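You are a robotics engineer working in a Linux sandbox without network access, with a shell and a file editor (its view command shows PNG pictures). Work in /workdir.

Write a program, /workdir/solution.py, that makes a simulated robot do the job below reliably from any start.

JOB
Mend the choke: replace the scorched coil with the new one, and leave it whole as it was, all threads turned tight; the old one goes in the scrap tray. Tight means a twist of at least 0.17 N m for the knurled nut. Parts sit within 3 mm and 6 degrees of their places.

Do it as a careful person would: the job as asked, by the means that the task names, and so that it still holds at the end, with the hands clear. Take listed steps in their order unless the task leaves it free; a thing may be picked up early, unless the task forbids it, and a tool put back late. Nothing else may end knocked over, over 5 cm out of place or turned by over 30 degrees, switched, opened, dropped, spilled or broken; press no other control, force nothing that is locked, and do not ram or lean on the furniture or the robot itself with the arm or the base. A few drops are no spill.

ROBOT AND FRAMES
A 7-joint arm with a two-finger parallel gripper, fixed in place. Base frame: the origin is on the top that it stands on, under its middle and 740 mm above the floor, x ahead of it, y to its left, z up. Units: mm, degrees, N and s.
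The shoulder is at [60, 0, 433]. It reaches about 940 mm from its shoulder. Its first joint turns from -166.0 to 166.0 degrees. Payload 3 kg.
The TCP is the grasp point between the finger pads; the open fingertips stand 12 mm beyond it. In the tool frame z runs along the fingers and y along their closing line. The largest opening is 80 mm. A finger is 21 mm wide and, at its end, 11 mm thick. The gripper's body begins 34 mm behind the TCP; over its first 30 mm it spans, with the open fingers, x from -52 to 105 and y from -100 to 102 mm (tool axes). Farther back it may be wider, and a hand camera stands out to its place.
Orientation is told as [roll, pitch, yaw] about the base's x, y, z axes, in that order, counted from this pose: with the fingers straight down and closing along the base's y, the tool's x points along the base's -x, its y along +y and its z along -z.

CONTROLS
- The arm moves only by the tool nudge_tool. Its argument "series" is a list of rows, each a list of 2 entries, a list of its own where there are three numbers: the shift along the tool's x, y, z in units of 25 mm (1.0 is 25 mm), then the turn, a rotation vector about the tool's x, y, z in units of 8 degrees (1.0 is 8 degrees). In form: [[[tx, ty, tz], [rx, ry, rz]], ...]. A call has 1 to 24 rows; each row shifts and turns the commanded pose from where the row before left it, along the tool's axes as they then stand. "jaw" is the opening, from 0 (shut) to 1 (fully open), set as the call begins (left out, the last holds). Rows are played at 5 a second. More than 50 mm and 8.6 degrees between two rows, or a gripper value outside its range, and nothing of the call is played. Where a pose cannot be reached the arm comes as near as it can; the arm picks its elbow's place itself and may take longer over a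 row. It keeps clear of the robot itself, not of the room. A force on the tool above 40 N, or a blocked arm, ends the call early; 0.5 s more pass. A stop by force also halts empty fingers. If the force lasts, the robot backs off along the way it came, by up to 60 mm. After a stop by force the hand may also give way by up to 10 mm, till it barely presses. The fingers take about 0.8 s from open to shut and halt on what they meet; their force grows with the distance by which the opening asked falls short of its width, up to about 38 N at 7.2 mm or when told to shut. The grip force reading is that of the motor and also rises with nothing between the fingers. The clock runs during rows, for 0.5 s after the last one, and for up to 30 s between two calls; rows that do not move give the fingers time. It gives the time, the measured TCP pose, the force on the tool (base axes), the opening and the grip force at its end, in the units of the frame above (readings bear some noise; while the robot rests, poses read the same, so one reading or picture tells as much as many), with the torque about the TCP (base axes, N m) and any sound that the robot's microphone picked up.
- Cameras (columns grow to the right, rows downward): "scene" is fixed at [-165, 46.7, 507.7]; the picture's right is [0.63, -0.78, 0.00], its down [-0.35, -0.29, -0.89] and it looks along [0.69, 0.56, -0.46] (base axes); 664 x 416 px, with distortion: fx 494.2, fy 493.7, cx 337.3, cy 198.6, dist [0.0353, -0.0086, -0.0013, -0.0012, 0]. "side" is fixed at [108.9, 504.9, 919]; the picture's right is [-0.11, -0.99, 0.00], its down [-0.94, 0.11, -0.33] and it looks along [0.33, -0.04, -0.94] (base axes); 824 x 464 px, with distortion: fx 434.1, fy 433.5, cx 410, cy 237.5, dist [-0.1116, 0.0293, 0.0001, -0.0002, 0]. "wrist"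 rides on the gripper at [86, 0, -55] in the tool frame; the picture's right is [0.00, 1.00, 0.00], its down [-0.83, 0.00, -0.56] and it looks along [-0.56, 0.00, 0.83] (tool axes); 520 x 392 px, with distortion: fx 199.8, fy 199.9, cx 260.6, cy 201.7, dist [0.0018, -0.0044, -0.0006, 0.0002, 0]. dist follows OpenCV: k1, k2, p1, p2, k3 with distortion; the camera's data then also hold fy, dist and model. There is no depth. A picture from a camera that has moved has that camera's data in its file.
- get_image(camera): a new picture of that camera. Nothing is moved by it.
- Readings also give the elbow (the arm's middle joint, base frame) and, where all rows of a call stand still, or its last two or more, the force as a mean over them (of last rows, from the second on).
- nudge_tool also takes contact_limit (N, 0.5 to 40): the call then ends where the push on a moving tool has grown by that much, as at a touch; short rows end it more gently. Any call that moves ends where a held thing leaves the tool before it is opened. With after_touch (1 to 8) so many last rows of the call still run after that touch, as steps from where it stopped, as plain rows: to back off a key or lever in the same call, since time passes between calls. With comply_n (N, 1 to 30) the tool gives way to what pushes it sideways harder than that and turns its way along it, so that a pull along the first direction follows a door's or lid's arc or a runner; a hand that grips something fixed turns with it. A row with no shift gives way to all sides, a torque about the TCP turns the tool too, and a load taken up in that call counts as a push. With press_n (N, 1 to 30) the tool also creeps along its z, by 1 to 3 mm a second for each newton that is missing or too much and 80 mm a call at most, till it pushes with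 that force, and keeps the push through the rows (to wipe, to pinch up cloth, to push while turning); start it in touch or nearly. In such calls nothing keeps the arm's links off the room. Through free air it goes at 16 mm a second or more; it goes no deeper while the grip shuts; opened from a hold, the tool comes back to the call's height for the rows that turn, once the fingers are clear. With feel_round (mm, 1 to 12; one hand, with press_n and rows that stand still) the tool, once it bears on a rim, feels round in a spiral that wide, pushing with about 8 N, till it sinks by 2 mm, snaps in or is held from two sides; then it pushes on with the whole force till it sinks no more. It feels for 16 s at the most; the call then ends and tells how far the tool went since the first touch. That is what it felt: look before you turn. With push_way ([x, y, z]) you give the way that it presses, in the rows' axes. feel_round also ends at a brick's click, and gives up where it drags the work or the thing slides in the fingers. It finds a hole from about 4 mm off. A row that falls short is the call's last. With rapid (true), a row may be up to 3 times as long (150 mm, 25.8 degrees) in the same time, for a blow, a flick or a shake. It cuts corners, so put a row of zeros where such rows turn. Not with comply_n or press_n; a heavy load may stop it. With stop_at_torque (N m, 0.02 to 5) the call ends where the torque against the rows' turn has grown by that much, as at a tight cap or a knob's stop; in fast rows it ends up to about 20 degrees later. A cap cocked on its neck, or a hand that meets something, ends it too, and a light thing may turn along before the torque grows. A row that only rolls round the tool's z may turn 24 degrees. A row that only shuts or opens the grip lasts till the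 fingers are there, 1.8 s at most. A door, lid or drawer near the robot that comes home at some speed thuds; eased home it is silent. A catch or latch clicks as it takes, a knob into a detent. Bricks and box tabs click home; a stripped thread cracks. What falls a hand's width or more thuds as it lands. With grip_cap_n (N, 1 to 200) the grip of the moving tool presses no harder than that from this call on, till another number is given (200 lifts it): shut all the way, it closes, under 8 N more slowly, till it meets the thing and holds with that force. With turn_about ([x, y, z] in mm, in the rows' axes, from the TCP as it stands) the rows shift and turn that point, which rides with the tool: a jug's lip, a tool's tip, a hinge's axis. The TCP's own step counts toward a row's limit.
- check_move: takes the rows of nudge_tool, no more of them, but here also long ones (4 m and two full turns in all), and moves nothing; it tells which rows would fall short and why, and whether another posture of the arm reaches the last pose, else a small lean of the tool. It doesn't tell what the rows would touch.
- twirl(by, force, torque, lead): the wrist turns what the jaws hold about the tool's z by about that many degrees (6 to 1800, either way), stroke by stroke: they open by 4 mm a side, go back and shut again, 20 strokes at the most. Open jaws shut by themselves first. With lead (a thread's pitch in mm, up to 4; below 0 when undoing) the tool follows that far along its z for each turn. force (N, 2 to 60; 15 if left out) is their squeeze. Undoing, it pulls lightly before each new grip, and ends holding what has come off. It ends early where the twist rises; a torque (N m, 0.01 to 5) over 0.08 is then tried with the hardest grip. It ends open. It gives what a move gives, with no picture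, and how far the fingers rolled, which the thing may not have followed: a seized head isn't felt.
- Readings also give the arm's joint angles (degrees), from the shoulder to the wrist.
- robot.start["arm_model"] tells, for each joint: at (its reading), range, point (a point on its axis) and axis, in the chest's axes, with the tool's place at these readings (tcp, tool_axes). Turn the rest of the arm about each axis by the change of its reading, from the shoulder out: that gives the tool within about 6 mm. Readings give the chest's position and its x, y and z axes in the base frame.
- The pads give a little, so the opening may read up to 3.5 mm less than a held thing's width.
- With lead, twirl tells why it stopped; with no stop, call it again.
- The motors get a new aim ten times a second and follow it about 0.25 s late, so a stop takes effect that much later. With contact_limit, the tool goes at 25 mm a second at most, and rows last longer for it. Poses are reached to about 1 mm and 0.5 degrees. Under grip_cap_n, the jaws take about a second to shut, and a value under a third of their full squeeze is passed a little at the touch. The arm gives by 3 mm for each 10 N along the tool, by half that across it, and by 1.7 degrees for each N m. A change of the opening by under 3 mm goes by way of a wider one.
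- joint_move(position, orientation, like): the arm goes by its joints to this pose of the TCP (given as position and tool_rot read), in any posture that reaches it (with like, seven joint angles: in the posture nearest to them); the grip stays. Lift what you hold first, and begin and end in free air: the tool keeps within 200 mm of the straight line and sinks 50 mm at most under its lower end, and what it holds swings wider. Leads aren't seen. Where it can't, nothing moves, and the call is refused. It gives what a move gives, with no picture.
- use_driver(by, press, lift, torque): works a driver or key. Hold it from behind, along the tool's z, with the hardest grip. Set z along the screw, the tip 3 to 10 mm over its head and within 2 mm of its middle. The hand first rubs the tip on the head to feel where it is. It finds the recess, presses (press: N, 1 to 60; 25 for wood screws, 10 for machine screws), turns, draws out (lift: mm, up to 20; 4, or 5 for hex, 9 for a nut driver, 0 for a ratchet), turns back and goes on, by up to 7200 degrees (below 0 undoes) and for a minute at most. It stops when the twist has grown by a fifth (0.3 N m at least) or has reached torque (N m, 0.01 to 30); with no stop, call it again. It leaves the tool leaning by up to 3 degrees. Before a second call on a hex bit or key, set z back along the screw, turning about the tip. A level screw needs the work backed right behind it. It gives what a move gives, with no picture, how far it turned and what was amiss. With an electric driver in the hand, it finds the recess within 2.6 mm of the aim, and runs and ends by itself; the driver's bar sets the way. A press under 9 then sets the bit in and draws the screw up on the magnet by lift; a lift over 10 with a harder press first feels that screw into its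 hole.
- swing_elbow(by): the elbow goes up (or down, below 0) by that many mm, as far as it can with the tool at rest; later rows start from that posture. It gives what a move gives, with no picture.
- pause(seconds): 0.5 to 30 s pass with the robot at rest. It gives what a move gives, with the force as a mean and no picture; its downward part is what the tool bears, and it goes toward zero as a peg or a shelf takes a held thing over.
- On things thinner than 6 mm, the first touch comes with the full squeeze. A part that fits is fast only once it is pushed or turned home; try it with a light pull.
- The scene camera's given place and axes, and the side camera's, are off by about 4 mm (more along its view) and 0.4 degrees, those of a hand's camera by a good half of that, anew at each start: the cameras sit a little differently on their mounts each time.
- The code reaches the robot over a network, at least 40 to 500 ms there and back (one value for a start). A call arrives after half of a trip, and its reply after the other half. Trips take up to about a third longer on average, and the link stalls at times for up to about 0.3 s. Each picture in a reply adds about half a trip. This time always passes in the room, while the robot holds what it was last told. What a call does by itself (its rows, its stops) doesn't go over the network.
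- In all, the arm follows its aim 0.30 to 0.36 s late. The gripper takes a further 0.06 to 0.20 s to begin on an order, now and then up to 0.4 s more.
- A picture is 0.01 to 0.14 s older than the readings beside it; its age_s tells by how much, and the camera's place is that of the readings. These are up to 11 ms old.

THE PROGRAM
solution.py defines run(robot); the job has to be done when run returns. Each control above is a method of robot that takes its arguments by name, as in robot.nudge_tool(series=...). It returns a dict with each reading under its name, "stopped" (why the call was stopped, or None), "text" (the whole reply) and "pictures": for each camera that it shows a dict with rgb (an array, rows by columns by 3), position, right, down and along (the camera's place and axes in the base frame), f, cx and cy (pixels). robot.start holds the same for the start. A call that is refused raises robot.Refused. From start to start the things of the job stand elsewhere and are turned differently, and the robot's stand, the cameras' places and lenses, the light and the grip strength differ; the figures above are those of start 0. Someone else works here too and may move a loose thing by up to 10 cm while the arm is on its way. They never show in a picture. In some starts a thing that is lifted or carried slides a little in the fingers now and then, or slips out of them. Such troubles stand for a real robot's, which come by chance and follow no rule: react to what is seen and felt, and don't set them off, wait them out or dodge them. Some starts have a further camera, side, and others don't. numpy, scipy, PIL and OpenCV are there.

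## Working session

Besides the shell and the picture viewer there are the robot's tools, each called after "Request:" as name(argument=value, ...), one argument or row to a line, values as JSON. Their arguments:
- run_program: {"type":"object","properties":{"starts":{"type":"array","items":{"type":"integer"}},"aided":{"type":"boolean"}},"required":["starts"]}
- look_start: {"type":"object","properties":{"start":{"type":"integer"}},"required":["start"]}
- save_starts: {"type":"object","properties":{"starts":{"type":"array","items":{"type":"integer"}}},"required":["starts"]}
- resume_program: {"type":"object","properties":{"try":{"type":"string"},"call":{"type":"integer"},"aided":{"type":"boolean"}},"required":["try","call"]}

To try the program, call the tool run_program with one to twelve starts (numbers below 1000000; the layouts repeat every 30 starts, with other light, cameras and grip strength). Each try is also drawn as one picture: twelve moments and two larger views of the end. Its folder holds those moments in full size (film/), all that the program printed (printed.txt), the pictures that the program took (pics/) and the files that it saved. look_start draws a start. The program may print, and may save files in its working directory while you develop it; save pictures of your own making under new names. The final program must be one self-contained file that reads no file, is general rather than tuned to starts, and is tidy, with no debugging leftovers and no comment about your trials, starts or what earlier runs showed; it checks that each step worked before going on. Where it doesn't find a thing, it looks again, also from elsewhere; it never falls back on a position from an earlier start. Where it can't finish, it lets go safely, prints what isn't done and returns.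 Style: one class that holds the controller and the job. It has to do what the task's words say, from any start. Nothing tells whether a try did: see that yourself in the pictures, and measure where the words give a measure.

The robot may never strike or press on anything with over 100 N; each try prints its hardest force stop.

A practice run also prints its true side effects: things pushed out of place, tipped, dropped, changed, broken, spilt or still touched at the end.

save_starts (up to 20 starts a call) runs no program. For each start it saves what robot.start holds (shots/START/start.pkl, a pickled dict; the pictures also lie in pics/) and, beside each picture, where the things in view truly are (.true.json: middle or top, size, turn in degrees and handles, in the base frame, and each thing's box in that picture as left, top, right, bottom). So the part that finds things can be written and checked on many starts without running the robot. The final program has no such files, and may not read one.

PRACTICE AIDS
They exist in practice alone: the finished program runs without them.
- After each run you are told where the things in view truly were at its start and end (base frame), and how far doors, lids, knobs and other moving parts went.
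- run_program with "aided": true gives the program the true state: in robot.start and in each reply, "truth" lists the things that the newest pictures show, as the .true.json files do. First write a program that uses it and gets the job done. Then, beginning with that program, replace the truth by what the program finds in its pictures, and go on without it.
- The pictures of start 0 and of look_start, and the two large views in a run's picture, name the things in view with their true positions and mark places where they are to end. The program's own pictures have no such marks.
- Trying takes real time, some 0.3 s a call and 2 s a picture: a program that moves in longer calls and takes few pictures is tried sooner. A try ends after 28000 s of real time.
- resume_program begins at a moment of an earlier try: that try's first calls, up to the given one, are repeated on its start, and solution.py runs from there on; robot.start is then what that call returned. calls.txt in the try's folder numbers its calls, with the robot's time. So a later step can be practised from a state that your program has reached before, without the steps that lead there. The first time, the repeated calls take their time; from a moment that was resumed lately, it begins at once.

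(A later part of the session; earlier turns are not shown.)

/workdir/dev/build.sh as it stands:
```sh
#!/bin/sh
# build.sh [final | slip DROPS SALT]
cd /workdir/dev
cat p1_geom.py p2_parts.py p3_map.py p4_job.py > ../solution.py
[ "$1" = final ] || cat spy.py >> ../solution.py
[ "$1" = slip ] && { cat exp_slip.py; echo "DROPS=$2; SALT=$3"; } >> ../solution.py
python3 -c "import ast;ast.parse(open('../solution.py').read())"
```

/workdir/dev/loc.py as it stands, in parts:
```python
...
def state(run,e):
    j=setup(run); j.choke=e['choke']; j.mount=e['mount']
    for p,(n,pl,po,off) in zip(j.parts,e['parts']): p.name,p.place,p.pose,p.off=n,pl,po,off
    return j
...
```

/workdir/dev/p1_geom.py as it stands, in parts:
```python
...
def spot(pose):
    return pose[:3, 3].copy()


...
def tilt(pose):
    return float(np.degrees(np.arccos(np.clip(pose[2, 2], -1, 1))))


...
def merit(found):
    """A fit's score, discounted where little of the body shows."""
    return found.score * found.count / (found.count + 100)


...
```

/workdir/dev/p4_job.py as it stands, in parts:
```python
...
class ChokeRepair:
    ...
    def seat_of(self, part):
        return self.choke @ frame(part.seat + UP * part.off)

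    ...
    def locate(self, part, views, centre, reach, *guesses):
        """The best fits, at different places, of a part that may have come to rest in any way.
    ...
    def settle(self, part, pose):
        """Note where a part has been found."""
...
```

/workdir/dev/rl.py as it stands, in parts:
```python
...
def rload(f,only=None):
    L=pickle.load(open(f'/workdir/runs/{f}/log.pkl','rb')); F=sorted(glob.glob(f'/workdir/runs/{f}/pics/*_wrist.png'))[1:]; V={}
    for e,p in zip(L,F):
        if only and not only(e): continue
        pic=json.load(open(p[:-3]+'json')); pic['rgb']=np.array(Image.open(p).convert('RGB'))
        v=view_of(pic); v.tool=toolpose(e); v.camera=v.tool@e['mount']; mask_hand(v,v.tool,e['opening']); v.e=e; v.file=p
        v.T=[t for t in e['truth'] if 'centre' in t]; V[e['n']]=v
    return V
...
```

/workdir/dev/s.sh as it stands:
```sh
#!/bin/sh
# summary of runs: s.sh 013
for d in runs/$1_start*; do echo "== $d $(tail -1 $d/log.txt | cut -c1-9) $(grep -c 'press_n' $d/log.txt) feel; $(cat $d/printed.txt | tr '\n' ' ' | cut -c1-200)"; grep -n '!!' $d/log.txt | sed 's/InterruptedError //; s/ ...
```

```bash
cd /workdir && cat dev/spy.py; sed -n 225,300p runs/028_start54/log.txt | cut -c1-220
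```

```text
# ======== DEV ONLY ========
import resource; _mem=[0]
import pickle, time, traceback, functools
np.set_printoptions(suppress=True,precision=1,linewidth=250)
_f=None; _log=[]; _depth=[0]; _job=[None]; _truth={}
def say(*a): print(' '*_depth[0]+' '.join(map(str,a)),file=_f,flush=True)
class Spy:
    def __init__(s,r): s._r=r; s.start=r.start; s.Refused=r.Refused; s.n=0; s.last=r.start
    def __getattr__(s,name):
        def call(**k):
            s.n+=1; r=getattr(s._r,name)(**k)
            for t in r.get('truth',[]):
                if 'centre' in t: _truth.setdefault(s.n,[]).append(t)
            if name=='get_image':
                j=_job[0]
                _log.append({'n':s.n,**{k:v for k,v in s.last.items() if k not in('pictures','truth','text')},'truth':r.get('truth',[]),'mount':j.mount.copy(),'choke':j.choke,'held':j.held and j.held.name,'in_hand':j.in_hand,'parts':[(p.name,p.place,p.pose,p.off) for p in j.parts]})
                say('#%d look'%s.n); return r
            s.last=r; s.note=(name,k); return r
        return call
def _d(x):
    if isinstance(x,Record): return getattr(x,'name','view')
    if isinstance(x,np.ndarray) and x.shape==(4,4): return f'<{spot(x)} {heading(x):.1f}>'
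    if isinstance(x,float): return f'{x:.2f}'
    if isinstance(x,(list,tuple)): return '['+','.join(_d(y) for y in x[:6])+']'
    return str(x)
def _err(name,pose):
    if not _truth: return ''
    T=[t for n in range(_job[0].robot.n-6*(name!='choke core'),_job[0].robot.n+1)[::-1] for t in _truth.get(n,[]) if t['name']==name]
    if not T: return 'unseen'
    t=min(T,key=lambda t:np.linalg.norm(np.array(t['centre'])-spot(pose)))
    c=apply(pose,[0,0,t['size'][2]/2])
    return f"ERR {c-t['centre']} yaw {wrap(heading(pose)-t['yaw'],180):.1f} tilt {t['tilt']}"
def _trace(name):
    f=getattr(ChokeRepair,name)
    def g(self,*a,**k):
        say('>',name,*map(_d,a)); _depth[0]+=1
        try: r=f(self,*a,**k)
        except Exception as e:
            if not hasattr(e,'_seen'): e._seen=1; say('!!',type(e).__name__,e)
            raise
        finally:
            _depth[0]-=1; m=resource.getrusage(0).ru_maxrss//1024
            if m>_mem[0]+25: _mem[0]=m; say('MEM',m,name)
        if name=='search_choke': say('  =',r and _d(r.pose),r and _err('choke core',r.pose),_sc)
        elif name=='see': say('  =',r,r and _d(a[0].pose),r and _err(a[0].name,a[0].pose),_sc)
        elif name in('on_seat','is_down'): say('  =',r,_sc)
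        elif name=='plan_grasp': say('  =',r and (spot(r.hand),round(yaw_of(r.hand)),lean_of(r.hand),r.kind,round(r.price),round(r.width),round(righting(inverse(r.hand)@r.pose)[1])))
        elif name=='locate': say('  =',[(round(merit(f),2),spot(f.pose).round().tolist(),round(tilt(f.pose))) for f in r])
        elif name=='hunt': say('  =',a[0].place,apply(inverse(self.choke),spot(a[0].pose)),round(tilt(a[0].pose)),_err(a[0].name,a[0].pose))
        elif name=='plan_drag': say('  =',spot(r.hand),lean_of(r.hand),r.shift,'push' if r.gap else 'top')
        elif name=='plan_parking': say('  =',_d(r))
        elif name=='study_choke': say('  =',_d(self.choke),_err('choke core',self.choke),_sc)
        elif name=='bring_in_reach': np.savez_compressed('map.npz',bench=self.bench,free=self.free)
        elif r is not None and name!='reach_for_seated': say('  =',_d(r))
        _sc.clear()
        return r
    setattr(ChokeRepair,name,g)
_sc=[]; _lf=[0]; _fit=fit; _col=colour_at
def fit(*a,**k):
    r=_lf[0]=_fit(*a,**k); _sc.append((round(r.score,2),r.count)); return r
def colour_at(*a):
    r=_col(*a); _sc.append('/'.join('%d'%x for x in r)); return r
_play=ChokeRepair.play
def _p(self,poses,**k):
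    want=poses[-1]
    try: return _play(self,poses,**k)
    finally:
        l=self.reading; T=self.tool()
        std=('clock','position','tool_rot','force','torque','opening','gripper_force','joint angles','elbow','joints allow','chest','mean force')
        ex=[x for x in l['text'].split('\n') if x and not x.startswith(std)]
        say(f"#{self.robot.n} {l['clock']:.0f}s n{len(poses)}",spot(T),round(self.yaw(),1),'e',spot(T)-spot(want),(T[:3,:3]@turn_between(want[:3,:3],T[:3,:3])),'F',np.array(l.get('mean force',l['force'])),'T%.2f'%l['torque'][2],'op',l['opening'],'j3',round(l['joint angles'][2]),' '.join(f'{a}={_d(b)}' for a,b in k.items()),('STOP '+l['stopped']) if l['stopped'] else '',*ex)
ChokeRepair.play=_p
for _n in 'survey study_choke scorched_leg first_bearing swing bring_in_reach search_choke see on_seat is_down plan_grasp haul drag plan_drag locate hunt plan_parking plan_slide slide take_off scrap put_on tighten unscrew lift_off pick_up set_aside insert turn_nut creep back_off let_go plan_layout'.split():
    if hasattr(ChokeRepair,_n): _trace(_n)
def run(robot):
    global _f
    _f=open('log.txt','w'); t=time.process_time()
    j=_job[0]=ChokeRepair(Spy(robot))
    try: j.run()
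    except Exception: say(traceback.format_exc()); print(traceback.format_exc()[-600:])
    finally: pickle.dump(_log,open('log.pkl','wb')); say('cpu',time.process_time()-t)
  #149 354s n11 [551.9 436.9 109.6] 10.2 e [-0.1  0.3 -1.4] [0.1 0.  0. ] F [ 0.5 -0.6 -1.5] T0.02 op 42.7 j3 0 contact_limit=20 
 #150 356s n11 [494.1 334.8 159.2] 10.1 e [ 67.3 119.2  41.9] [ 0.4 -0.2 -0.1] F [ 0.9 -0.3 -0.1] T0.02 op 0.1 j3 0  STOP stopped in row 7: the held thing left the tool; the commanded pose is now the measured one stopped
 !! InterruptedError the scorched coil slipped out of the fingers
> back_off
 #151 358s n2 [495.3 336.8 159.6] 10.1 e [1.2 2.  0.4] [-0.  -0.   0.1] F [ 0.1  0.1 -0.1] T0.02 op 40.0 j3 0 jaw=0.50 
 #152 358s n1 [495.2 336.8 165.2] 10.1 e [1.1 2.  0.2] [0.  0.  0.1] F [0.8 0.3 0.6] T0.00 op 40.0 j3 0  
> scrap scorched coil
 > hunt scorched coil
  #153 360s n3 [495.7 337.2 165.4] -47.4 e [0.7 0.8 0.2] [-0.1 -0.  -0.4] F [ 0.2 -0.2  1.2] T0.00 op 40.0 j3 -11  
  #154 361s n1 [495.3 335.3 165.3] -47.4 e [0.3 0.3 0.3] [ 0.  -0.   0.1] F [ 0.7  0.5 -0.6] T-0.01 op 79.9 j3 -11 jaw=1 
  #155 look
  #156 363s n4 [494.9 335.7 165. ] 42.6 e [-0.2  0.6 -0.1] [-0.2 -0.3  0.1] F [-0.9  0.  -0.4] T0.01 op 79.9 j3 6  
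  #157 364s n1 [494.9 335.6 165. ] 42.6 e [-0.1  0.6  0. ] [-0.2 -0.3 -0.2] F [ 0.1 -0.1 -0.4] T0.02 op 79.9 j3 6 jaw=1 
  #158 look
  #159 366s n4 [494.9 335.5 164.9] 132.6 e [-0.1  0.3 -0.1] [-0.1 -0.1  0.3] F [-0.6 -0.3  0.6] T-0.01 op 79.9 j3 24  
  #160 367s n1 [495.  334.8 165.7] 132.6 e [ 0.  -0.2  0.7] [-0.1 -0.1 -0. ] F [0.3 0.1 0.7] T0.01 op 79.9 j3 24 jaw=1 
  #161 look
  #162 368s n4 [495.4 335.8 165.2] 222.6 e [0.4 0.8 0. ] [0.2 0.1 0.1] F [ 1.2  0.4 -0.3] T-0.01 op 79.9 j3 40  
  #163 369s n1 [495.4 335.7 165.5] 222.6 e [0.4 0.7 0.5] [ 0.1 -0.  -0. ] F [ 0.3  0.2 -0.2] T-0.01 op 79.9 j3 40 jaw=1 
  #164 look
  > locate scorched coil [view,view,view,view] [493.9 334.9 140.9] 140
  MEM 259 locate
    = [(0.47, [556.0, 438.0, 23.0], 6), (0.28, [357.0, 416.0, 25.0], 98), (0.25, [416.0, 288.0, 47.0], 95)]
  #165 398s n3 [554.2 436.6 164.2] 226.3 e [-0.8  1.6 -0.8] [0.1 0.1 0.1] F [0.3 0.4 0.4] T0.02 op 79.9 j3 38 jaw=1 
  #166 look
  #167 400s n4 [554.9 435.7 165.1] 136.3 e [0.1 0.4 0.3] [ 0.1 -0.  -0.1] F [ 0.6  0.  -0.3] T-0.02 op 79.9 j3 23  
  #168 401s n1 [555.5 434.8 164.7] 136.3 e [ 0.5 -0.2 -0.3] [ 0.1  0.1 -0. ] F [-0.5  0.4 -1.2] T0.01 op 79.9 j3 23 jaw=1 
  #169 look
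  #170 402s n4 [555.4 434.9 165.2] 46.3 e [ 0.3 -0.1  0.2] [ 0.1  0.1 -0.3] F [ 0.2  0.7 -0.2] T-0.01 op 79.9 j3 6  
  #171 403s n1 [555.5 434.9 165.2] 46.3 e [ 0.5 -0.1  0.2] [ 0.  -0.  -0.1] F [-0.4 -0.1 -0.7] T-0.02 op 79.9 j3 6 jaw=1 
  #172 look
  #173 405s n4 [555.6 435.4 164.5] -43.7 e [ 0.5  0.4 -0.5] [-0.1  0.1 -0.1] F [ 0.1  0.7 -0.6] T0.01 op 79.9 j3 -11  
  #174 406s n1 [555.4 435.3 165.3] -43.7 e [0.4 0.3 0.3] [-0.1  0.1  0.2] F [0.7 0.2 0.3] T0.01 op 79.9 j3 -11 jaw=1 
  #175 look
  > locate scorched coil [view,view,view,view] [554.5 437.4  39.6] 30
    = [(0.35, [566.0, 447.0, 20.0], 28), (0.35, [535.0, 427.0, 16.0], 31), (0.33, [566.0, 446.0, 21.0], 27)]
  #176 429s n4 [555.3 433.9 330.1] -43.7 e [ 0.3 -1.1  0.1] [-0.1 -0.   0.2] F [-1.4 -0.5 -0.2] T-0.01 op 79.9 j3 -14  
  #177 430s n3 [495.5 334.5 330.1] -47.4 e [ 0.5 -0.5  0.1] [ 0.1  0.2 -0.1] F [ 0.2 -0.2 -0.8] T-0.03 op 79.9 j3 -16 jaw=1 
  #178 look
  #179 432s n4 [495.5 334.8 329.6] 42.6 e [ 0.4 -0.1 -0.4] [0.1 0.2 0.2] F [-0.3  0.3  1.9] T-0.02 op 79.9 j3 -8  
  #180 433s n1 [495.6 334.8 329.7] 42.6 e [ 0.6 -0.2 -0.3] [ 0.2  0.3 -0. ] F [0.7 0.5 0. ] T0.00 op 79.9 j3 -8 jaw=1 
  #181 look
  #182 435s n4 [495.2 335.4 330.1] 132.6 e [0.1 0.4 0.1] [-0.1  0.2  0.1] F [ 0.3  0.6 -0.1] T0.03 op 79.9 j3 -1  
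  #183 436s n1 [495.3 335.3 330.2] 132.6 e [0.3 0.3 0.2] [-0.1  0.2 -0.1] F [-0.7  0.5 -0.5] T0.00 op 79.9 j3 -1 jaw=1 
  #184 look
  #185 437s n4 [495.2 335.2 329.9] 222.6 e [ 0.2  0.2 -0.1] [-0.1 -0.   0.2] F [ 1.1 -0.4  0.9] T-0.03 op 79.9 j3 0  
  #186 438s n1 [495.1 335.3 329.8] 222.6 e [ 0.1  0.3 -0.2] [-0.1  0.  -0. ] F [-0.1 -0.1 -0.2] T-0.01 op 79.9 j3 0 jaw=1 
  #187 look
  > locate scorched coil [view,view,view,view] [493.9 334.9 140.9] 330
  MEM 341 locate
    = [(0.67, [554.0, 438.0, 19.0], 2), (0.54, [550.0, 442.0, 17.0], 9), (0.31, [435.0, 256.0, 23.0], 78)]
  #188 464s n5 [555.5 441.4 164.4] 226.6 e [ 0.5  1.4 -0.6] [-0.   0.1  0.1] F [-0.3  0.4  0.9] T0.00 op 79.9 j3 2 jaw=1 
  #189 look
  #190 466s n4 [554.8 439.9 164.8] 136.6 e [-0.3 -0.4 -0.1] [ 0.1  0.2 -0.3] F [-0.1 -0.8  0.7] T0.02 op 79.9 j3 -16  
  #191 467s n1 [555.  440.  165.2] 136.6 e [0.  0.  0.2] [ 0.1  0.2 -0.1] F [-0.1  0.6  0.6] T-0.01 op 79.9 j3 -16 jaw=1 
  #192 look
  #193 468s n4 [555.  440.  164.7] 46.6 e [ 0.   0.  -0.3] [ 0.3  0.1 -0.2] F [ 0.8  0.1 -0.4] T0.02 op 79.9 j3 -32  
  #194 469s n1 [554.9 440.1 164.8] 46.6 e [-0.1  0.1 -0.2] [0.1 0.1 0.1] F [ 0.4  0.2 -0.6] T0.00 op 79.9 j3 -31 jaw=1 
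  #195 look
  #196 471s n4 [554.9 440.  165. ] -43.4 e [-0.1 -0.   0. ] [ 0.1 -0.1  0.1] F [-0.5 -0.4  0.5] T0.03 op 79.9 j3 -46  
  #197 472s n1 [554.9 440.  164.9] -43.4 e [-0.1 -0.  -0.1] [ 0.1 -0.1  0.3] F [ 0.7 -0.8  0.3] T-0.03 op 79.9 j3 -46 jaw=1 
  #198 look
  > locate scorched coil [view,view,view,view] [553.6 437.8  35.7] 30
    = [(0.35, [568.0, 447.0, 19.0], 30), (0.34, [535.0, 425.0, 17.0], 32), (0.33, [563.0, 419.0, 16.0], 32)]
  #199 494s n1 [550.2 439.6 164.9] -43.1 e [ 0.2 -0.4 -0.1] [ 0.1 -0.1 -0. ] F [-0.4 -0.2 -0.1] T-0.02 op 79.9 j3 -46 jaw=1 
  #200 look
  #201 496s n4 [550.1 439.6 165.1] 46.9 e [ 0.1 -0.4  0.1] [-0.1 -0.1  0.2] F [-0.2  0.7 -0.8] T0.01 op 79.9 j3 -32  
  #202 497s n1 [550.1 439.7 164.8] 46.9 e [ 0.1 -0.3 -0.2] [-0.1 -0.  -0. ] F [0.4 0.7 0. ] T-0.01 op 79.9 j3 -32 jaw=1 
  #203 look
  #204 498s n4 [550.2 439.5 165.4] 136.9 e [ 0.2 -0.5  0.4] [ 0.1 -0.2  0.1] F [0.6 0.1 0.9] T0.04 op 79.9 j3 -16  
  #205 499s n1 [550.  439.5 165.2] 136.9 e [-0.  -0.5  0.2] [ 0.  -0.3  0.1] F [-0.2  0.8  0. ] T0.03 op 79.9 j3 -16 jaw=1 
  #206 look
  #207 501s n4 [549.7 440.1 165. ] 226.9 e [-0.3  0.1 -0. ] [ 0.  -0.3  0.5] F [-0.1  0.  -0.2] T0.00 op 79.9 j3 1  
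  #208 502s n1 [549.7 439.7 165. ] 226.9 e [-0.3 -0.3  0. ] [ 0.  -0.3  0.2] F [ 0.  -0.2  1.2] T-0.06 op 79.9 j3 1 jaw=1 
  #209 look
  > locate scorched coil [view,view,view,view] [552.1 439.9  34.2] 30
```

```bash
cd /workdir && cat > /tmp/h1.py <<'E'
src=open('/workdir/dev/mock.py').read()
exec(open('/workdir/dev/loc.py').read().split('if __name__')[0].split('def judge')[0])
run='028_start54'
V=rload(run,lambda e:150<e['n']<200)
for ns,c,reach in (((155,158,161,164),(493.9,334.9,140.9),140),((166,169,172,175),(554.5,437.4,39.6),30),((189,192,195,198),(553.6,437.8,35.7),30)):
    vs=[V[n] for n in ns]; j=state(run,vs[0].e)
    p=[p for p in j.parts if p.place=='lost' and p.pose is not None][0]
    F=j.locate(p,vs,np.array(c),reach); print(p.name,[(round(merit(f),3),spot(f.pose).round(1),round(tilt(f.pose))) for f in F], spot(j.seat_of(p)))
    j.settle(p,F[0].pose); print(p.place)
E
time python3 /tmp/h1.py; sed -n 1,140p dev/p2_parts.py
```

```text
scorched coil [(0.634, array([552.9, 436.9,  21.8]), 1), (0.634, array([552.9, 436.9,  21.8]), 1), (0.285, array([357.2, 416.3,  24.7]), 98)] [552.  436.6  22. ]
seat
scorched coil [(0.619, array([552.5, 437. ,  21.4]), 0), (0.336, array([531.7, 419.2,  28.3]), 51), (0.323, array([581.3, 471.2,  25.3]), 69)] [552.  436.6  22. ]
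seat
scorched coil [(0.63, array([552.4, 436.6,  21.2]), 0), (0.63, array([552.4, 436.6,  21.2]), 0), (0.63, array([552.4, 436.6,  21.2]), 0)] [552.  436.6  22. ]
seat


# --------------------------------------------------------------------------------------- parts

FINGERS_DOWN = np.diag([-1.0, 1.0, -1.0])
LEGS = (-60.0, 0.0, 60.0)
STUDS = (-102.0, 102.0)
CORE = [block(240, 84, 0, 8), block(150, 26, 8, 22),
        *(drum(5.5, 8, 113, x) for x in STUDS), *(drum(20, 22, 67, x) for x in LEGS),
        *(drum(4.8, 67, 88, x) for x in (LEGS[0], LEGS[2]))]
TRAY = [block(120, 120, 0, 30, corner=4, rim=5, hollow=26)]
NUT = [drum(24.2, 8, 20, bore=7), drum(14, 0, 8, bore=7)]
CLAMP = [block(226, 23.8, 0, 10, corner=5, holes=(102, 8))]
INSULATOR = [block(150, 22, 0, 10, corner=1.5, holes=(60, 7))]
YOKE = [block(150, 26, 0, 14, holes=(60, 7))]
RING = [drum(34, 0, 11, bore=24)]
COIL = [drum(44, 0, 34, bore=23.4)]


def part(name, solids, size, grip, seat, entry, tint):
    """size is length, width and height, grip the TCP's height over the foot, seat the foot's x
    and z in the choke, entry the foot's height as the holes meet their posts, and tint a test of
    the top's red, green and blue.  The long bar is held off its middle, so that the camera sees
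    one of its holes.  place is "seat", "hand", "bench", "tray", "astray" or "lost"."""
    length, width, height = size
    across = np.linspace(-0.3, 0.3, 15) * length * (length != width)
    face = np.c_[across, np.zeros(15), np.full(15, height)]
    if length == width:
        face += ray(np.arange(15) * 24) * 0.42 * width
    return Record(name=name, solids=solids, length=length, width=width, height=height,
                  round=length == width, threaded=solids is NUT, tint=tint, face=face,
                  points=np.vstack([solid.edges[:, :3] for solid in solids]),
                  waist=UP * (solids[0].low + solids[0].high) / 2,
                  grip=frame([-12 * (length > 200), 0, grip], FINGERS_DOWN),
                  seat=np.array([seat[0], 0.0, seat[1]]), entry=entry,
                  place="seat", pose=None, park=None, facing=None, off=0.0, tried=[])


def nut_on(stud):
    return part("knurled nut", NUT, (24.2, 24.2, 20), 15.5, (stud, 101), 113,
                lambda r, g, b: (g > 1.15 * b) & (r - g < 1.2 * (g - b)))


def coil_on(leg, name):
    return part(name, COIL, (44, 44, 34), 36, (leg, 22), 67,
                lambda r, g, b: (r > 1.4 * b) & (g > 1.25 * b))


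def ring_on(leg):
    return part("spacer ring", RING, (34, 34, 11), 13.5, (leg, 56), 67,
                lambda r, g, b: (r < 1.25 * g) & (g < 1.55 * b))


def bars():
    """From the top down."""
    return [
        part("clamp bar", CLAMP, (226, 24, 10), 13.5, (0, 91), 113, lambda r, g, b: r < 1.3 * b),
        part("insulating bar", INSULATOR, (150, 22, 10), 13.5, (0, 81), 88,
             lambda r, g, b: r > 1.2 * g),
        part("iron yoke", YOKE, (150, 26, 14), 14, (0, 67), 88, lambda r, g, b: r < 1.12 * g),
    ]


def scrap_tray():
    return part("scrap tray", TRAY, (120, 120.1, 30), 0, (0, 0), 0, lambda r, g, b: r > 1.25 * g)


def alike(part, pose):
    """The poses that a part's symmetry makes the same as this one."""
    if part.round and 10 < tilt(pose) < 170:
        pose = pose @ upright(UP * 0, np.degrees(np.arctan2(pose[2, 1], pose[2, 0])))
    sides = [pose] if part.threaded else [pose, pivoted(pose, part.waist, [0, 180, 0])]
    return [side @ upright(UP * 0, spin) for side in sides
            for spin in range(0, 360, 15 if part.round else 180)]


def attitudes(part):
    """The ways a part may come to rest, its waist over the origin, and the yaws that differ."""
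    if part.round:
        leans = [([0, pitch, 0], range(0, 360, 20) if pitch % 180 else [0])
                 for pitch in range(0, 181 if part.threaded else 91, 18)]
    else:
        leans = [([roll, 0, 0], range(0, 180, 3)) for roll in (0, 22, 90, -22)]
        leans += [([0, pitch, 0], range(0, 360, 3)) for pitch in (5, 12, 22)]
    poses = [(frame(UP * 0, turn(lean)) @ frame(-part.waist), yaws) for lean, yaws in leans]
    return [(raised(pose, -apply(pose, part.points)[:, 2].min()), yaws) for pose, yaws in poses]
real	1m15.877s
user	1m10.618s
sys	0m0.333s
```

```bash
cd /workdir && dev/build.sh slip 2 3 && python3 -c "import solution"
```

```text
(no output)
```

Request:
run_program(
  starts=[34,12,1],
  aided=true,
)

```text
start 34: the program ran to its end; ended at 1034 s after 512 calls; force stops 0; side effects: none; picture: runs/039_start34/film.png
truly, at the start (base frame, mm): choke core middle [343.0, 49.0, 57.0], turned 43.0 degrees; red choke coil middle [299.0, 8.0, 39.0], turned 43.0 degrees; spacer ring middle [299.0, 8.0, 62.0], turned 43.0 degrees; new coil middle [579.0, 32.0, 17.0], turned 33.0 degrees; spacer ring middle [343.0, 49.0, 62.0], turned 43.0 degrees; blue choke coil middle [387.0, 90.0, 39.0], turned 43.0 degrees; spacer ring middle [387.0, 90.0, 62.0], turned 43.0 degrees; iron yoke middle [343.0, 49.0, 74.0], turned 43.0 degrees; insulating bar middle [343.0, 49.0, 86.0], turned 43.0 degrees; clamp bar middle [343.0, 49.0, 96.0], turned 43.0 degrees; knurled nut middle [269.0, -20.0, 111.0], turned 43.0 degrees; knurled nut middle [418.0, 118.0, 111.0], turned 43.0 degrees; scorched coil middle [343.0, 49.0, 39.0], turned 43.0 degrees; scrap tray top [771.0, 29.0, 4.0], turned 10.0 degrees; leaflet middle [539.0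, 350.0, 133.0], turned -11.0 degrees
truly, at the end (base frame, mm): choke core middle [343.0, 48.0, 57.0], turned 41.0 degrees; red choke coil middle [298.0, 9.0, 39.0], turned 41.0 degrees; spacer ring middle [298.0, 9.0, 62.0], turned 41.0 degrees; new coil middle [342.0, 48.0, 39.0], turned 53.0 degrees; spacer ring middle [342.0, 48.0, 62.0], turned -29.0 degrees; blue choke coil middle [388.0, 88.0, 39.0], turned 41.0 degrees; spacer ring middle [388.0, 88.0, 62.0], turned 41.0 degrees; iron yoke middle [343.0, 49.0, 74.0], turned 41.0 degrees; insulating bar middle [343.0, 49.0, 86.0], turned 41.0 degrees; clamp bar middle [343.0, 49.0, 96.0], turned 41.0 degrees; knurled nut middle [266.0, -19.0, 111.0], turned -120.0 degrees; knurled nut middle [419.0, 116.0, 111.0], turned -124.0 degrees; scorched coil middle [769.0, 32.0, 21.0], turned 41.0 degrees; scrap tray top [772.0, 29.0, 4.0], turned 10.0 degrees; leaflet middle [539.0, 350.0, 133.0], turned -11.0 degrees
The choke is mended and the scorched coil is in the tray.

start 12: the program ran to its end; ended at 1383 s after 592 calls; force stops 0; side effects: none; picture: runs/039_start12/film.png
truly, at the start (base frame, mm): choke core middle [52.0, 729.0, 57.0], turned -118.0 degrees; red choke coil middle [80.0, 782.0, 39.0], turned -118.0 degrees; spacer ring middle [80.0, 782.0, 62.0], turned -118.0 degrees; new coil middle [13.0, 549.0, 17.0], turned -30.0 degrees; spacer ring middle [52.0, 729.0, 62.0], turned -118.0 degrees; blue choke coil middle [24.0, 676.0, 39.0], turned -118.0 degrees; spacer ring middle [24.0, 676.0, 62.0], turned -118.0 degrees; iron yoke middle [52.0, 729.0, 74.0], turned -118.0 degrees; insulating bar middle [52.0, 729.0, 86.0], turned -118.0 degrees;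 clamp bar middle [52.0, 729.0, 96.0], turned -118.0 degrees; knurled nut middle [100.0, 819.0, 111.0], turned -118.0 degrees; knurled nut middle [4.0, 639.0, 111.0], turned -118.0 degrees; scorched coil middle [52.0, 729.0, 39.0], turned -118.0 degrees; scrap tray top [91.0, 421.0, 4.0], turned -94.0 degrees
truly, at the end (base frame, mm): choke core middle [48.0, 727.0, 57.0], turned -117.0 degrees; red choke coil middle [76.0, 780.0, 39.0], turned -117.0 degrees; spacer ring middle [76.0, 780.0, 62.0], turned -117.0 degrees; new coil middle [49.0, 726.0, 39.0], turned 23.0 degrees; spacer ring middle [48.0, 727.0, 62.0], turned -135.0 degrees; blue choke coil middle [21.0, 674.0, 39.0], turned -118.0 degrees; spacer ring middle [21.0, 674.0, 62.0], turned -118.0 degrees; iron yoke middle [49.0, 728.0, 74.0], turned -117.0 degrees; insulating bar middle [48.0, 728.0, 86.0], turned -117.0 degrees; clamp bar middle [48.0, 728.0, 96.0], turned -117.0 degrees; knurled nut middle [95.0, 818.0, 111.0], turned 73.0 degrees; knurled nut middle [2.0, 636.0, 111.0], turned 89.0 degrees; scorched coil middle [90.0, 419.0, 21.0], turned -151.0 degrees; scrap tray top [91.0, 421.0, 4.0], turned -94.0 degrees; leaflet middle [357.0, 800.0, 133.0], turned -74.0 degrees; scrap tray middle [91.0, 421.0, 15.0], turned -94.0 degrees
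The choke is mended and the scorched coil is in the tray.

start 1: the program ran to its end; ended at 1105 s after 483 calls; force stops 0; side effects: none; picture: runs/039_start1/film.png
truly, at the start (base frame, mm): choke core middle [507.0, 514.0, 57.0], turned -151.0 degrees; red choke coil middle [560.0, 543.0, 39.0], turned -151.0 degrees; spacer ring middle [560.0, 543.0, 62.0], turned -151.0 degrees; new coil middle [313.0, 358.0, 17.0], turned -62.0 degrees; spacer ring middle [507.0, 514.0, 62.0], turned -151.0 degrees; blue choke coil middle [455.0, 485.0, 39.0], turned -151.0 degrees; spacer ring middle [455.0, 485.0, 62.0], turned -151.0 degrees; iron yoke middle [507.0, 514.0, 74.0], turned -151.0 degrees; insulating bar middle [507.0, 514.0, 86.0], turned -151.0 degrees; clamp bar middle [507.0, 514.0, 96.0], turned -151.0 degrees; knurled nut middle [597.0, 563.0, 111.0], turned -151.0 degrees; knurled nut middle [418.0, 465.0, 111.0], turned -151.0 degrees; scorched coil middle [507.0, 514.0, 39.0], turned -151.0 degrees; scrap tray top [389.0, 220.0, 4.0], turned -150.0 degrees; scrap tray middle [389.0, 220.0, 15.0], turned -150.0 degrees
truly, at the end (base frame, mm): choke core middle [507.0, 514.0, 57.0], turned -151.0 degrees; red choke coil middle [560.0, 543.0, 39.0], turned -151.0 degrees; spacer ring middle [560.0, 543.0, 62.0], turned -151.0 degrees; new coil middle [507.0, 514.0, 39.0], turned -29.0 degrees; spacer ring middle [508.0, 514.0, 62.0], turned 141.0 degrees; blue choke coil middle [454.0, 485.0, 39.0], turned -151.0 degrees; spacer ring middle [454.0, 485.0, 62.0], turned -151.0 degrees; iron yoke middle [507.0, 514.0, 74.0], turned -151.0 degrees; insulating bar middle [507.0, 514.0, 86.0], turned -152.0 degrees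; clamp bar middle [507.0, 514.0, 96.0], turned -151.0 degrees; knurled nut middle [596.0, 563.0, 111.0], turned 32.0 degrees; knurled nut middle [418.0, 465.0, 111.0], turned 53.0 degrees; scorched coil middle [390.0, 218.0, 21.0], turned -151.0 degrees; scrap tray top [389.0, 220.0, 4.0], turned -150.0 degrees; scrap tray middle [389.0, 220.0, 15.0], turned -150.0 degrees
The choke is mended and the scorched coil is in the tray.
```

```bash
cd /workdir && dev/s.sh 039 14; grep -h INDUCED runs/039_start*/log.txt; for d in runs/039_start*; do echo $d; grep -n -A400 '> tighten' $d/log.txt | grep -B1 -E 'jaw=0.48' | grep -oE 'T-?[0-9.]+' | tr '\n' ' '; echo; done
```

```text
== runs/039_start1 cpu 151.7 2 feel; The choke is mended and the scorched coil is in the tray. 
155: !! the insulating bar slipped out of the fingers
191: !! the fingers cannot get round the insulating bar
264: !! the spacer ring slipped out of the fingers
298: !! the fingers did not close on the spacer ring
== runs/039_start12 cpu 237.6 6 feel; The choke is mended and the scorched coil is in the tray. 
203: !! the insulating bar slipped out of the fingers
240: !! the insulating bar slipped out of the fingers
277: !! the fingers cannot get round the insulating bar
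332: !! the iron yoke slipped out of the fingers
370: !! the fingers cannot get round the iron yoke
== runs/039_start34 cpu 158.8 4 feel; The choke is mended and the scorched coil is in the tray. 
187: !! the insulating bar slipped out of the fingers
225: !! the fingers cannot get round the insulating bar
301: !! the spacer ring slipped out of the fingers
338: !! the spacer ring needs a new grip
  INDUCED insulating bar [-12.1 -23.1 124.1]
  INDUCED spacer ring [ -1.1 -14.5  78.9]
  INDUCED insulating bar [ 10.2 -81.1  90.4]
  INDUCED iron yoke [ -0.1 -65.9  79.8]
  INDUCED insulating bar [-20.3 -85.1  93. ]
  INDUCED spacer ring [-78.9 -62.3 100.8]
runs/039_start1
T0.00 T0.00 T0.14 T0.00 T-0.03 T-0.02 T0.35 T0.01 T-0.02 T0.02 T0.43 T0.00 T0.02 T-0.02 T0.41 T-0.01 
runs/039_start12
T-0.03 T-0.01 T0.17 T0.03 T-0.01 T0.00 T0.33 T0.03 T0.00 T0.01 T0.47 T0.02 T-0.01 T-0.02 T0.31 T0.01 
runs/039_start34
T-0.03 T0.02 T0.13 T-0.01 T0.04 T-0.02 T0.28 T-0.02 T0.01 T-0.02 T0.36 T-0.01 T0.00 T0.01 T0.35 T-0.02 
```

```bash
cd /workdir && dev/build.sh final && python3 -c "import solution" && wc solution.py && grep -nE "truth|open\(|pickle|DEV|print\(" solution.py; sed -n 1,402p dev/p1_geom.py
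```

```text
 1918 11184 92741 solution.py
1908:            print("The choke is mended and the scorched coil is in the tray.")
1910:            print(f"Not done: {doing}, and all that follows it: {trouble}.")
1914:            print(f"The hand could not be put safely away: {trouble}.")
"""Mend the line choke: take it apart, swap the scorched coil for the new one, build it up again.

Lengths are in mm, angles in degrees, forces in N and twists in N m.  A pose is a 4 x 4 matrix
from a thing's own frame (origin in the middle of its foot, x along it, z up) to the base frame.
"""
from contextlib import suppress
from functools import cache
from itertools import product
from types import SimpleNamespace as Record

import cv2
import numpy as np
from scipy.ndimage import maximum_filter1d
from scipy.spatial.transform import Rotation

# ------------------------------------------------------------------------------------ geometry

UP = np.array([0.0, 0.0, 1.0])


def wrap(angle, period=360):
    return (angle + period / 2) % period - period / 2


def ray(angle):
    angle = np.radians(angle)
    return np.stack([np.cos(angle), np.sin(angle), np.zeros_like(angle)], axis=-1)


def at_height(point, height):
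    return np.array([point[0], point[1], height], float)


def apart(a, b):
    return float(np.hypot(a[0] - b[0], a[1] - b[1]))


def turn(vector):
    return Rotation.from_rotvec(vector, degrees=True).as_matrix()


def turn_between(axes, other):
    return Rotation.from_matrix(axes.T @ other).as_rotvec(degrees=True)


def frame(position, axes=np.eye(3)):
    pose = np.eye(4)
    pose[:3, :3], pose[:3, 3] = axes, position
    return pose


def upright(position, yaw=0.0):
    return frame(position, turn(UP * yaw))


def nudged(pose, step):
    return pose @ frame(step[:3], turn(step[3:]))


def step_between(pose, other):
    return np.r_[apply(inverse(pose), spot(other)), turn_between(pose[:3, :3], other[:3, :3])]


def raised(pose, by):
    return frame(UP * by) @ pose


def lifted_to(pose, height):
    return raised(pose, height - pose[2, 3])


def pivoted(pose, point, vector):
    """A pose turned about one of its own points, by a rotation vector in its own axes."""
    return pose @ frame(point, turn(vector)) @ frame(-np.asarray(point, float))


def apply(pose, points):
    return np.asarray(points, float) @ pose[:3, :3].T + pose[:3, 3]


def spot(pose):
    return pose[:3, 3].copy()


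def heading(pose):
    return float(np.degrees(np.arctan2(pose[1, 0], pose[0, 0])))


def tilt(pose):
    return float(np.degrees(np.arccos(np.clip(pose[2, 2], -1, 1))))


def inverse(pose):
    return frame(-pose[:3, :3].T @ pose[:3, 3], pose[:3, :3].T)


# -------------------------------------------------------------------------------------- shapes

def line(start, end, spacing=3.0):
    """Samples along an edge, each a point followed by the edge's direction."""
    start, end = np.array(start, float), np.array(end, float)
    length = np.linalg.norm(end - start)
    count = max(1, round(length / spacing))
    points = start + np.outer((np.arange(count) + 0.5) / count, end - start)
    return np.hstack([points, np.tile((end - start) / length, (count, 1))])


def circle(diameter, x, z):
    angles = np.linspace(0, 360, 4 * max(4, round(diameter / 3)), endpoint=False)
    return np.hstack([ray(angles) * diameter / 2 + [x, 0, z], ray(angles + 90)])


def loop(outline, z):
    return np.vstack([line([*a, z], [*b, z]) for a, b in zip(outline, np.roll(outline, -1, 0))])


def rectangle(length, width, corner=0.0):
    """An outline, anticlockwise, with its corners cut off or not."""
    x, y = length / 2, width / 2
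    half = [[x, corner - y], [x, y - corner], [x - corner, y], [corner - x, y]]
    half = np.array(half if corner else half[:2])
    return np.vstack([half, -half])


def prism(outline, low, high, edges, round_about=None, hollow=0):
    """A convex solid: the planes that bound it, for hiding things, and its edges."""
    sides = np.roll(outline, -1, 0) - outline
    normals = np.c_[sides[:, 1], -sides[:, 0]] / np.linalg.norm(sides, axis=1)[:, None]
    planes = np.c_[normals, np.zeros(len(normals)), (normals * outline).sum(1)]
    planes = np.vstack([planes, [0, 0, 1, high], [0, 0, -1, -low]])
    return Record(planes=planes, edges=np.vstack(edges), low=low, high=high, round=round_about,
                  hollow=hollow)


def block(length, width, low, high, corner=0.0, holes=(0, 0), rim=0, hollow=0):
    outline = rectangle(length, width, corner)
    edges = [loop(outline, high), loop(outline, low)]
    offset, diameter = holes
    if diameter:
        edges += [circle(diameter, x, high) for x in (-offset, offset)]
    if rim:
        edges.append(loop(rectangle(length - 2 * rim, width - 2 * rim, corner), high))
    return prism(outline, low, high, edges, hollow=hollow)


def drum(diameter, low, high, x=0.0, bore=0.0):
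    outline = ray(np.arange(0, 360, 22.5))[:, :2] * diameter / 2 + [x, 0]
    edges = [circle(diameter, x, high), circle(diameter, x, low)]
    if bore:
        edges += [circle(bore, x, high), circle(bore, x, low)]
    return prism(outline, low, high, edges, (x, diameter / 2))


def flanks(solid, eye):
    """The two upright lines that bound a round solid as seen from the eye."""
    x, radius = solid.round
    distance = apart(eye, (x, 0))
    if distance < radius * 1.2:
        return []
    facing = np.degrees(np.arctan2(eye[1], eye[0] - x))
    spread = np.degrees(np.arccos(radius / distance))
    feet = ray(facing + np.array([-spread, spread])) * radius + [x, 0, 0]
    return [line(foot + UP * solid.low, foot + UP * solid.high) for foot in feet]


def hidden(points, eye, body):
    """Which points have a solid of the body between them and the eye, all in the body's frame."""
    result = np.zeros(len(points), bool)
    for pose, solid in body:
        normals = solid.planes[:, :3] @ pose[:3, :3].T
        room = solid.planes[:, 3] - 0.4 - (points - pose[:3, 3]) @ normals.T
        rate = (eye - points) @ normals.T
        reach = room / np.where(np.abs(rate) < 1e-9, 1e-9, rate)
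        enter = np.where(rate < 0, reach, 0).max(1)
        leave = np.where(rate >= 0, reach, 1).min(1)
        result |= enter < leave
    return result


def outline_from(body, eye, others=()):
    """The edge samples of a body, a list of (pose, solid), that the eye can see."""
    samples = []
    for pose, solid in body:
        own = [solid.edges] + (flanks(solid, apply(inverse(pose), eye)) if solid.round else [])
        own = np.vstack(own)
        samples.append(np.hstack([apply(pose, own[:, :3]), own[:, 3:] @ pose[:3, :3].T]))
    samples = np.vstack(samples)
    return samples[~hidden(samples[:, :3], eye, [*body, *others])]


def placed(solids, pose=np.eye(4)):
    return [(pose, solid) for solid in solids]


# ------------------------------------------------------------------------------------ pictures

def view_of(picture):
    axes = np.array([picture["right"], picture["down"], picture["along"]], float).T
    rgb = np.asarray(picture["rgb"], np.float32)
    return Record(
        camera=frame(picture["position"], Rotation.from_matrix(axes).as_matrix()),
        image=cv2.GaussianBlur(rgb, (0, 0), 0.6),
        clear=cv2.erode(np.ones(rgb.shape[:2], np.uint8), np.ones((7, 7), np.uint8),
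                        borderValue=0),
        focal=np.array([picture["f"], picture.get("fy", picture["f"])]),
        centre=np.array([picture["cx"], picture["cy"]]),
        dist=list(picture.get("dist", [0, 0, 0, 0])),
    )


def pixels(view, local):
    """Pixels of points in the camera's frame; those behind or far beside it fall outside."""
    depth = np.maximum(local[..., 2], 1e-3)
    x, y = np.clip(local[..., 0] / depth, -1.9, 1.9), np.clip(local[..., 1] / depth, -1.9, 1.9)
    k1, k2, p1, p2 = view.dist[:4]
    square = x * x + y * y
    gain = np.maximum(1 + k1 * square + k2 * square * square, 0.8)
    bent = np.stack([x * gain + 2 * p1 * x * y + p2 * (square + 2 * x * x),
                     y * gain + 2 * p2 * x * y + p1 * (square + 2 * y * y)], axis=-1)
    return np.where(local[..., 2:] > 1, bent * view.focal + view.centre, -99.0)


def project(view, points):
    return pixels(view, apply(inverse(view.camera), points))


def sample(image, where, blend=cv2.INTER_LINEAR, border=cv2.BORDER_REPLICATE):
    if not where.size:
        return np.zeros(where.shape[:-1] + image.shape[2:], image.dtype)
    grid = np.asarray(where, np.float32).reshape(len(where), -1, 2)
    values = cv2.remap(image, grid, None, blend, borderMode=border)
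    return values.reshape(where.shape[:-1] + image.shape[2:])


def in_sight(view, where):
    return sample(view.clear, where, cv2.INTER_NEAREST, cv2.BORDER_CONSTANT) > 0


def mask_hand(view, tool, opening):
    """Blank the fingers and the gripper's body in a picture of the wrist camera."""
    gap = opening / 2
    slabs = [((-12, 12), (gap - 1, gap + 15), (-12, 13)), ((-13, 13), (gap, gap + 31), (-36, -10))]
    for xs, ys, zs in slabs:
        for side in (-1, 1):
            corners = apply(tool, [(x, side * y, z) for x in xs for y in ys for z in zs])
            hull = cv2.convexHull(project(view, corners).round().astype(np.int32))
            cv2.fillConvexPoly(view.clear, hull, 0)
    view.clear[int(project(view, apply(tool, [(0, 0, -26)]))[0, 1]):] = 0


def edges_across(view, where, across, span):
    """The four plainest edges within span pixels across each expected one: how far off they
    lie, and how plain they are from 0 to 1."""
    steps = np.arange(-span - 1, span + 1.01, 0.5)
    along = across[:, ::-1] * [1, -1]
    track = where[:, None] + steps[:, None] * across[:, None]
    profile = sum(sample(view.image, track + shift * along[:, None], cv2.INTER_CUBIC)
                  for shift in (-1, 0, 1)) / 3
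    slope = np.linalg.norm(profile[:, 2:] - profile[:, :-2], axis=2)
    before, middle, after = slope[:, :-2], slope[:, 1:-1], slope[:, 2:]
    contrast = (middle / (profile[:, 2:-2].mean(2) + 25)) ** 2
    plain = np.where((middle >= before) & (middle > after), contrast / (contrast + 0.004), 0)
    between = 0.5 * (after - before) / np.maximum(2 * middle - before - after, 1e-6)
    offset = steps[2:-2] + 0.5 * np.clip(between, -0.5, 0.5)
    best = np.argsort(-plain, axis=1)[:, :4]
    return np.take_along_axis(offset, best, 1), np.take_along_axis(plain, best, 1)


def edge_terms(view, camera, body, pose, others, span):
    """For each edge sample in sight: four offsets, their plainness, and how a step of the body
    (six numbers) or of the camera (six more) would move the sample across its edge."""
    local = inverse(camera) @ pose
    samples = outline_from(body, spot(inverse(local)), [(inverse(pose) @ p, s) for p, s in others])
    points, seen = samples[:, :3], apply(local, samples[:, :3])
    where = pixels(view, seen)
    along = pixels(view, apply(local, points + 0.1 * samples[:, 3:])) - where
    length = np.linalg.norm(along, axis=1)
    keep = (length > 1e-3) & in_sight(view, where)
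    if not keep.any():
        return np.zeros((0, 20))
    points, seen, where = points[keep], seen[keep], where[keep]
    across = along[keep, ::-1] * [1, -1] / length[keep, None]
    pull = np.stack([((pixels(view, seen + 0.01 * axis) - where) * across).sum(1) / 0.01
                     for axis in np.eye(3)], axis=1)
    own = pull @ local[:3, :3]
    return np.hstack([*edges_across(view, where, across, span), own,
                      np.radians(np.cross(points, own)), -pull, -np.radians(np.cross(seen, pull))])


def fit(views, body, pose, slack, others=(), mount_slack=(0,) * 6, spans=(8, 4, 2.5)):
    """Lay a body's edges on those in the pictures.  slack says how far each of the six parts of
    its pose may give, mount_slack the same for the camera's seat.  The score is the share of
    the edges in sight that were found where they belong."""
    scale = np.array([*slack, *mount_slack], float)
    total = np.zeros(12)
    for span in spans:
        terms = np.vstack([edge_terms(view, nudged(view.camera, total[6:]), body,
                                      nudged(pose, total[:6]), others, span) for view in views])
        if len(terms) < 12:
            return Record(pose=pose, mount=np.zeros(6), score=0.0, count=0)
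        offset, plain, effect = terms[:, :4], terms[:, 4:8], terms[:, 8:] * scale
        step = np.zeros(12)
        for blur in np.geomspace(span / 2, max(span / 6, 0.6), 12):
            match = plain * np.exp(-0.5 * ((offset - (effect @ step)[:, None]) / blur) ** 2)
            share = match / (match.sum(1, keepdims=True) + 0.3)
            normal = effect.T @ (effect * share.sum(1, keepdims=True)) + np.eye(12)
            drive = effect.T @ (share * offset).sum(1) - total / (scale + 1e-9)
            step = np.linalg.solve(normal, drive)
        total += step * scale
    return Record(pose=nudged(pose, total[:6]), mount=total[6:],
                  score=float(match.max(1).mean()), count=len(terms))


def merit(found):
    """A fit's score, discounted where little of the body shows."""
    return found.score * found.count / (found.count + 100)


def plan_grid(centre, reach, cell):
    """Points of the table's plane round a centre; rows run along y and columns along x."""
    steps = np.arange(-round(reach / cell), round(reach / cell) + 1) * cell
    x, y = np.meshgrid(centre[0] + steps, centre[1] + steps)
    return np.stack([x, y, np.zeros_like(x)], axis=-1)


def edge_maps(views, grid, ways, tint):
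    """How plainly the pictures show an edge of each direction at each point of a level grid.
    Busy areas count for less, and only edges beside a colour that passes the tint's test."""
    maps = np.zeros((len(ways),) + grid.shape[:2], np.float32)
    looks = np.zeros(grid.shape[:2], np.float32)
    for view in views:
        where = project(view, grid)
        flat, seen = sample(view.image, where), in_sight(view, where)
        wanted = seen * cv2.dilate(np.uint8(tint(*flat.transpose(2, 0, 1))), np.ones((3, 3)))
        level = cv2.blur(flat.mean(2), (3, 3)) + 25
        dx, dy = (cv2.Sobel(flat, cv2.CV_32F, *order, scale=1 / 8) / level[..., None]
                  for order in ((1, 0), (0, 1)))
        xx, xy, yy = (dx * dx).sum(2), (dx * dy).sum(2), (dy * dy).sum(2)
        sight = np.float32(grid - spot(view.camera))
        for index, way in enumerate(np.float32(ways)):
            x, y = (way[i] - way[2] * sight[..., i] / sight[..., 2] for i in (0, 1))
            share = (y * y * xx - 2 * x * y * xy + x * x * yy) / (x * x + y * y + 0.001)
            share = (share / (xx + yy + 0.002)) ** 3
            busy = 0.7 * cv2.blur(share, (15, 15))
            maps[index] += (cv2.GaussianBlur(share, (0, 0), 0.7) - busy) * wanted
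        looks += seen
    return maps / (looks + 0.3)


def candidates(views, body, attitudes, centre, reach, cell, count, tint=lambda r, g, b: r >= 0,
               limits=None):
    """The poses within reach of a centre where the edges of a body's upper side show best.  An
    attitude is a pose about the origin and the yaws to try it with.  limits is a plan of the
    least and the greatest height of the body's foot; without it, the body stands on the bench."""
    outlines = []
    for rest, yaws in attitudes:
        samples = outline_from([(rest @ pose, solid) for pose, solid in body], UP * 1e5)
        samples = samples[np.abs(samples[:, 5]) < 0.8]
        samples = samples[::1 + len(samples) // 80]
        for spin in (upright(UP * 0, yaw) for yaw in yaws):
            outlines.append((spin @ rest, apply(spin, samples[:, :3]), apply(spin, samples[:, 3:])))
    ways = ray(np.arange(0, 180, 22.5))
    if any(np.abs(tangents[:, 2]).max() > 0.4 for _, _, tangents in outlines):
        ways = np.vstack([ways, 0.8 * ray(np.arange(0, 360, 30)) + 0.6 * UP])
    rim = int(max(np.abs(points[:, :2]).max() for _, points, _ in outlines) / cell) + 2
    grid = plan_grid(centre, reach + rim * cell, cell)
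    inner = grid[rim:-rim, rim:-rim]
    maps_at = cache(lambda level: edge_maps(views, grid + UP * level * cell, ways, tint))
    span = np.zeros(inner.shape[:2] + (2,)) if limits is None else look_up(limits, inner)
    found = []
    for height in range(0, int(span.max()) + 1, 5):
        allowed = (span[..., 0] <= height) & (height <= span[..., 1])
        left, top, columns, rows = cv2.boundingRect(allowed.astype(np.uint8))
        if not rows:
            continue
        blank = np.where(allowed, 0, np.float32(-np.inf))[top:top + rows, left:left + columns]
        corner = [rim + left, rim + top, 0]
        for rest, points, tangents in outlines:
            score = blank.copy()
            shifts = ((points + UP * height) / cell).round().astype(int) + corner
            for (x, y, z), way in zip(shifts.tolist(), np.abs(tangents @ ways.T).argmax(1)):
                score += maps_at(z)[way, y:y + rows, x:x + columns]
            for _ in range(max(3, count // len(outlines))):
                _, best, _, (x, y) = cv2.minMaxLoc(score)
                foot = inner[top + y, left + x] + UP * height
                found.append((best / len(points), frame(foot) @ rest))
                cv2.circle(score, (x, y), int(12 / cell), -np.inf, -1)
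    poses = []
    for score, pose in sorted(found, key=lambda entry: -entry[0])[:2000]:
        if len(poses) < count and score > 0 and all(
                np.linalg.norm(spot(pose) - spot(other)) > 12 or pose[:3, 2] @ other[:3, 2] < 0.85
                for other in poses):
            poses.append(pose)
    return poses


def colour_at(views, points):
    """The middling colour of these points, over the pictures that show them."""
    colours = [sample(v.image, where)[in_sight(v, where)]
               for v in views for where in [project(v, points)]]
    colours = np.vstack(colours)
    return np.median(colours, axis=0) if len(colours) else np.zeros(3)
```

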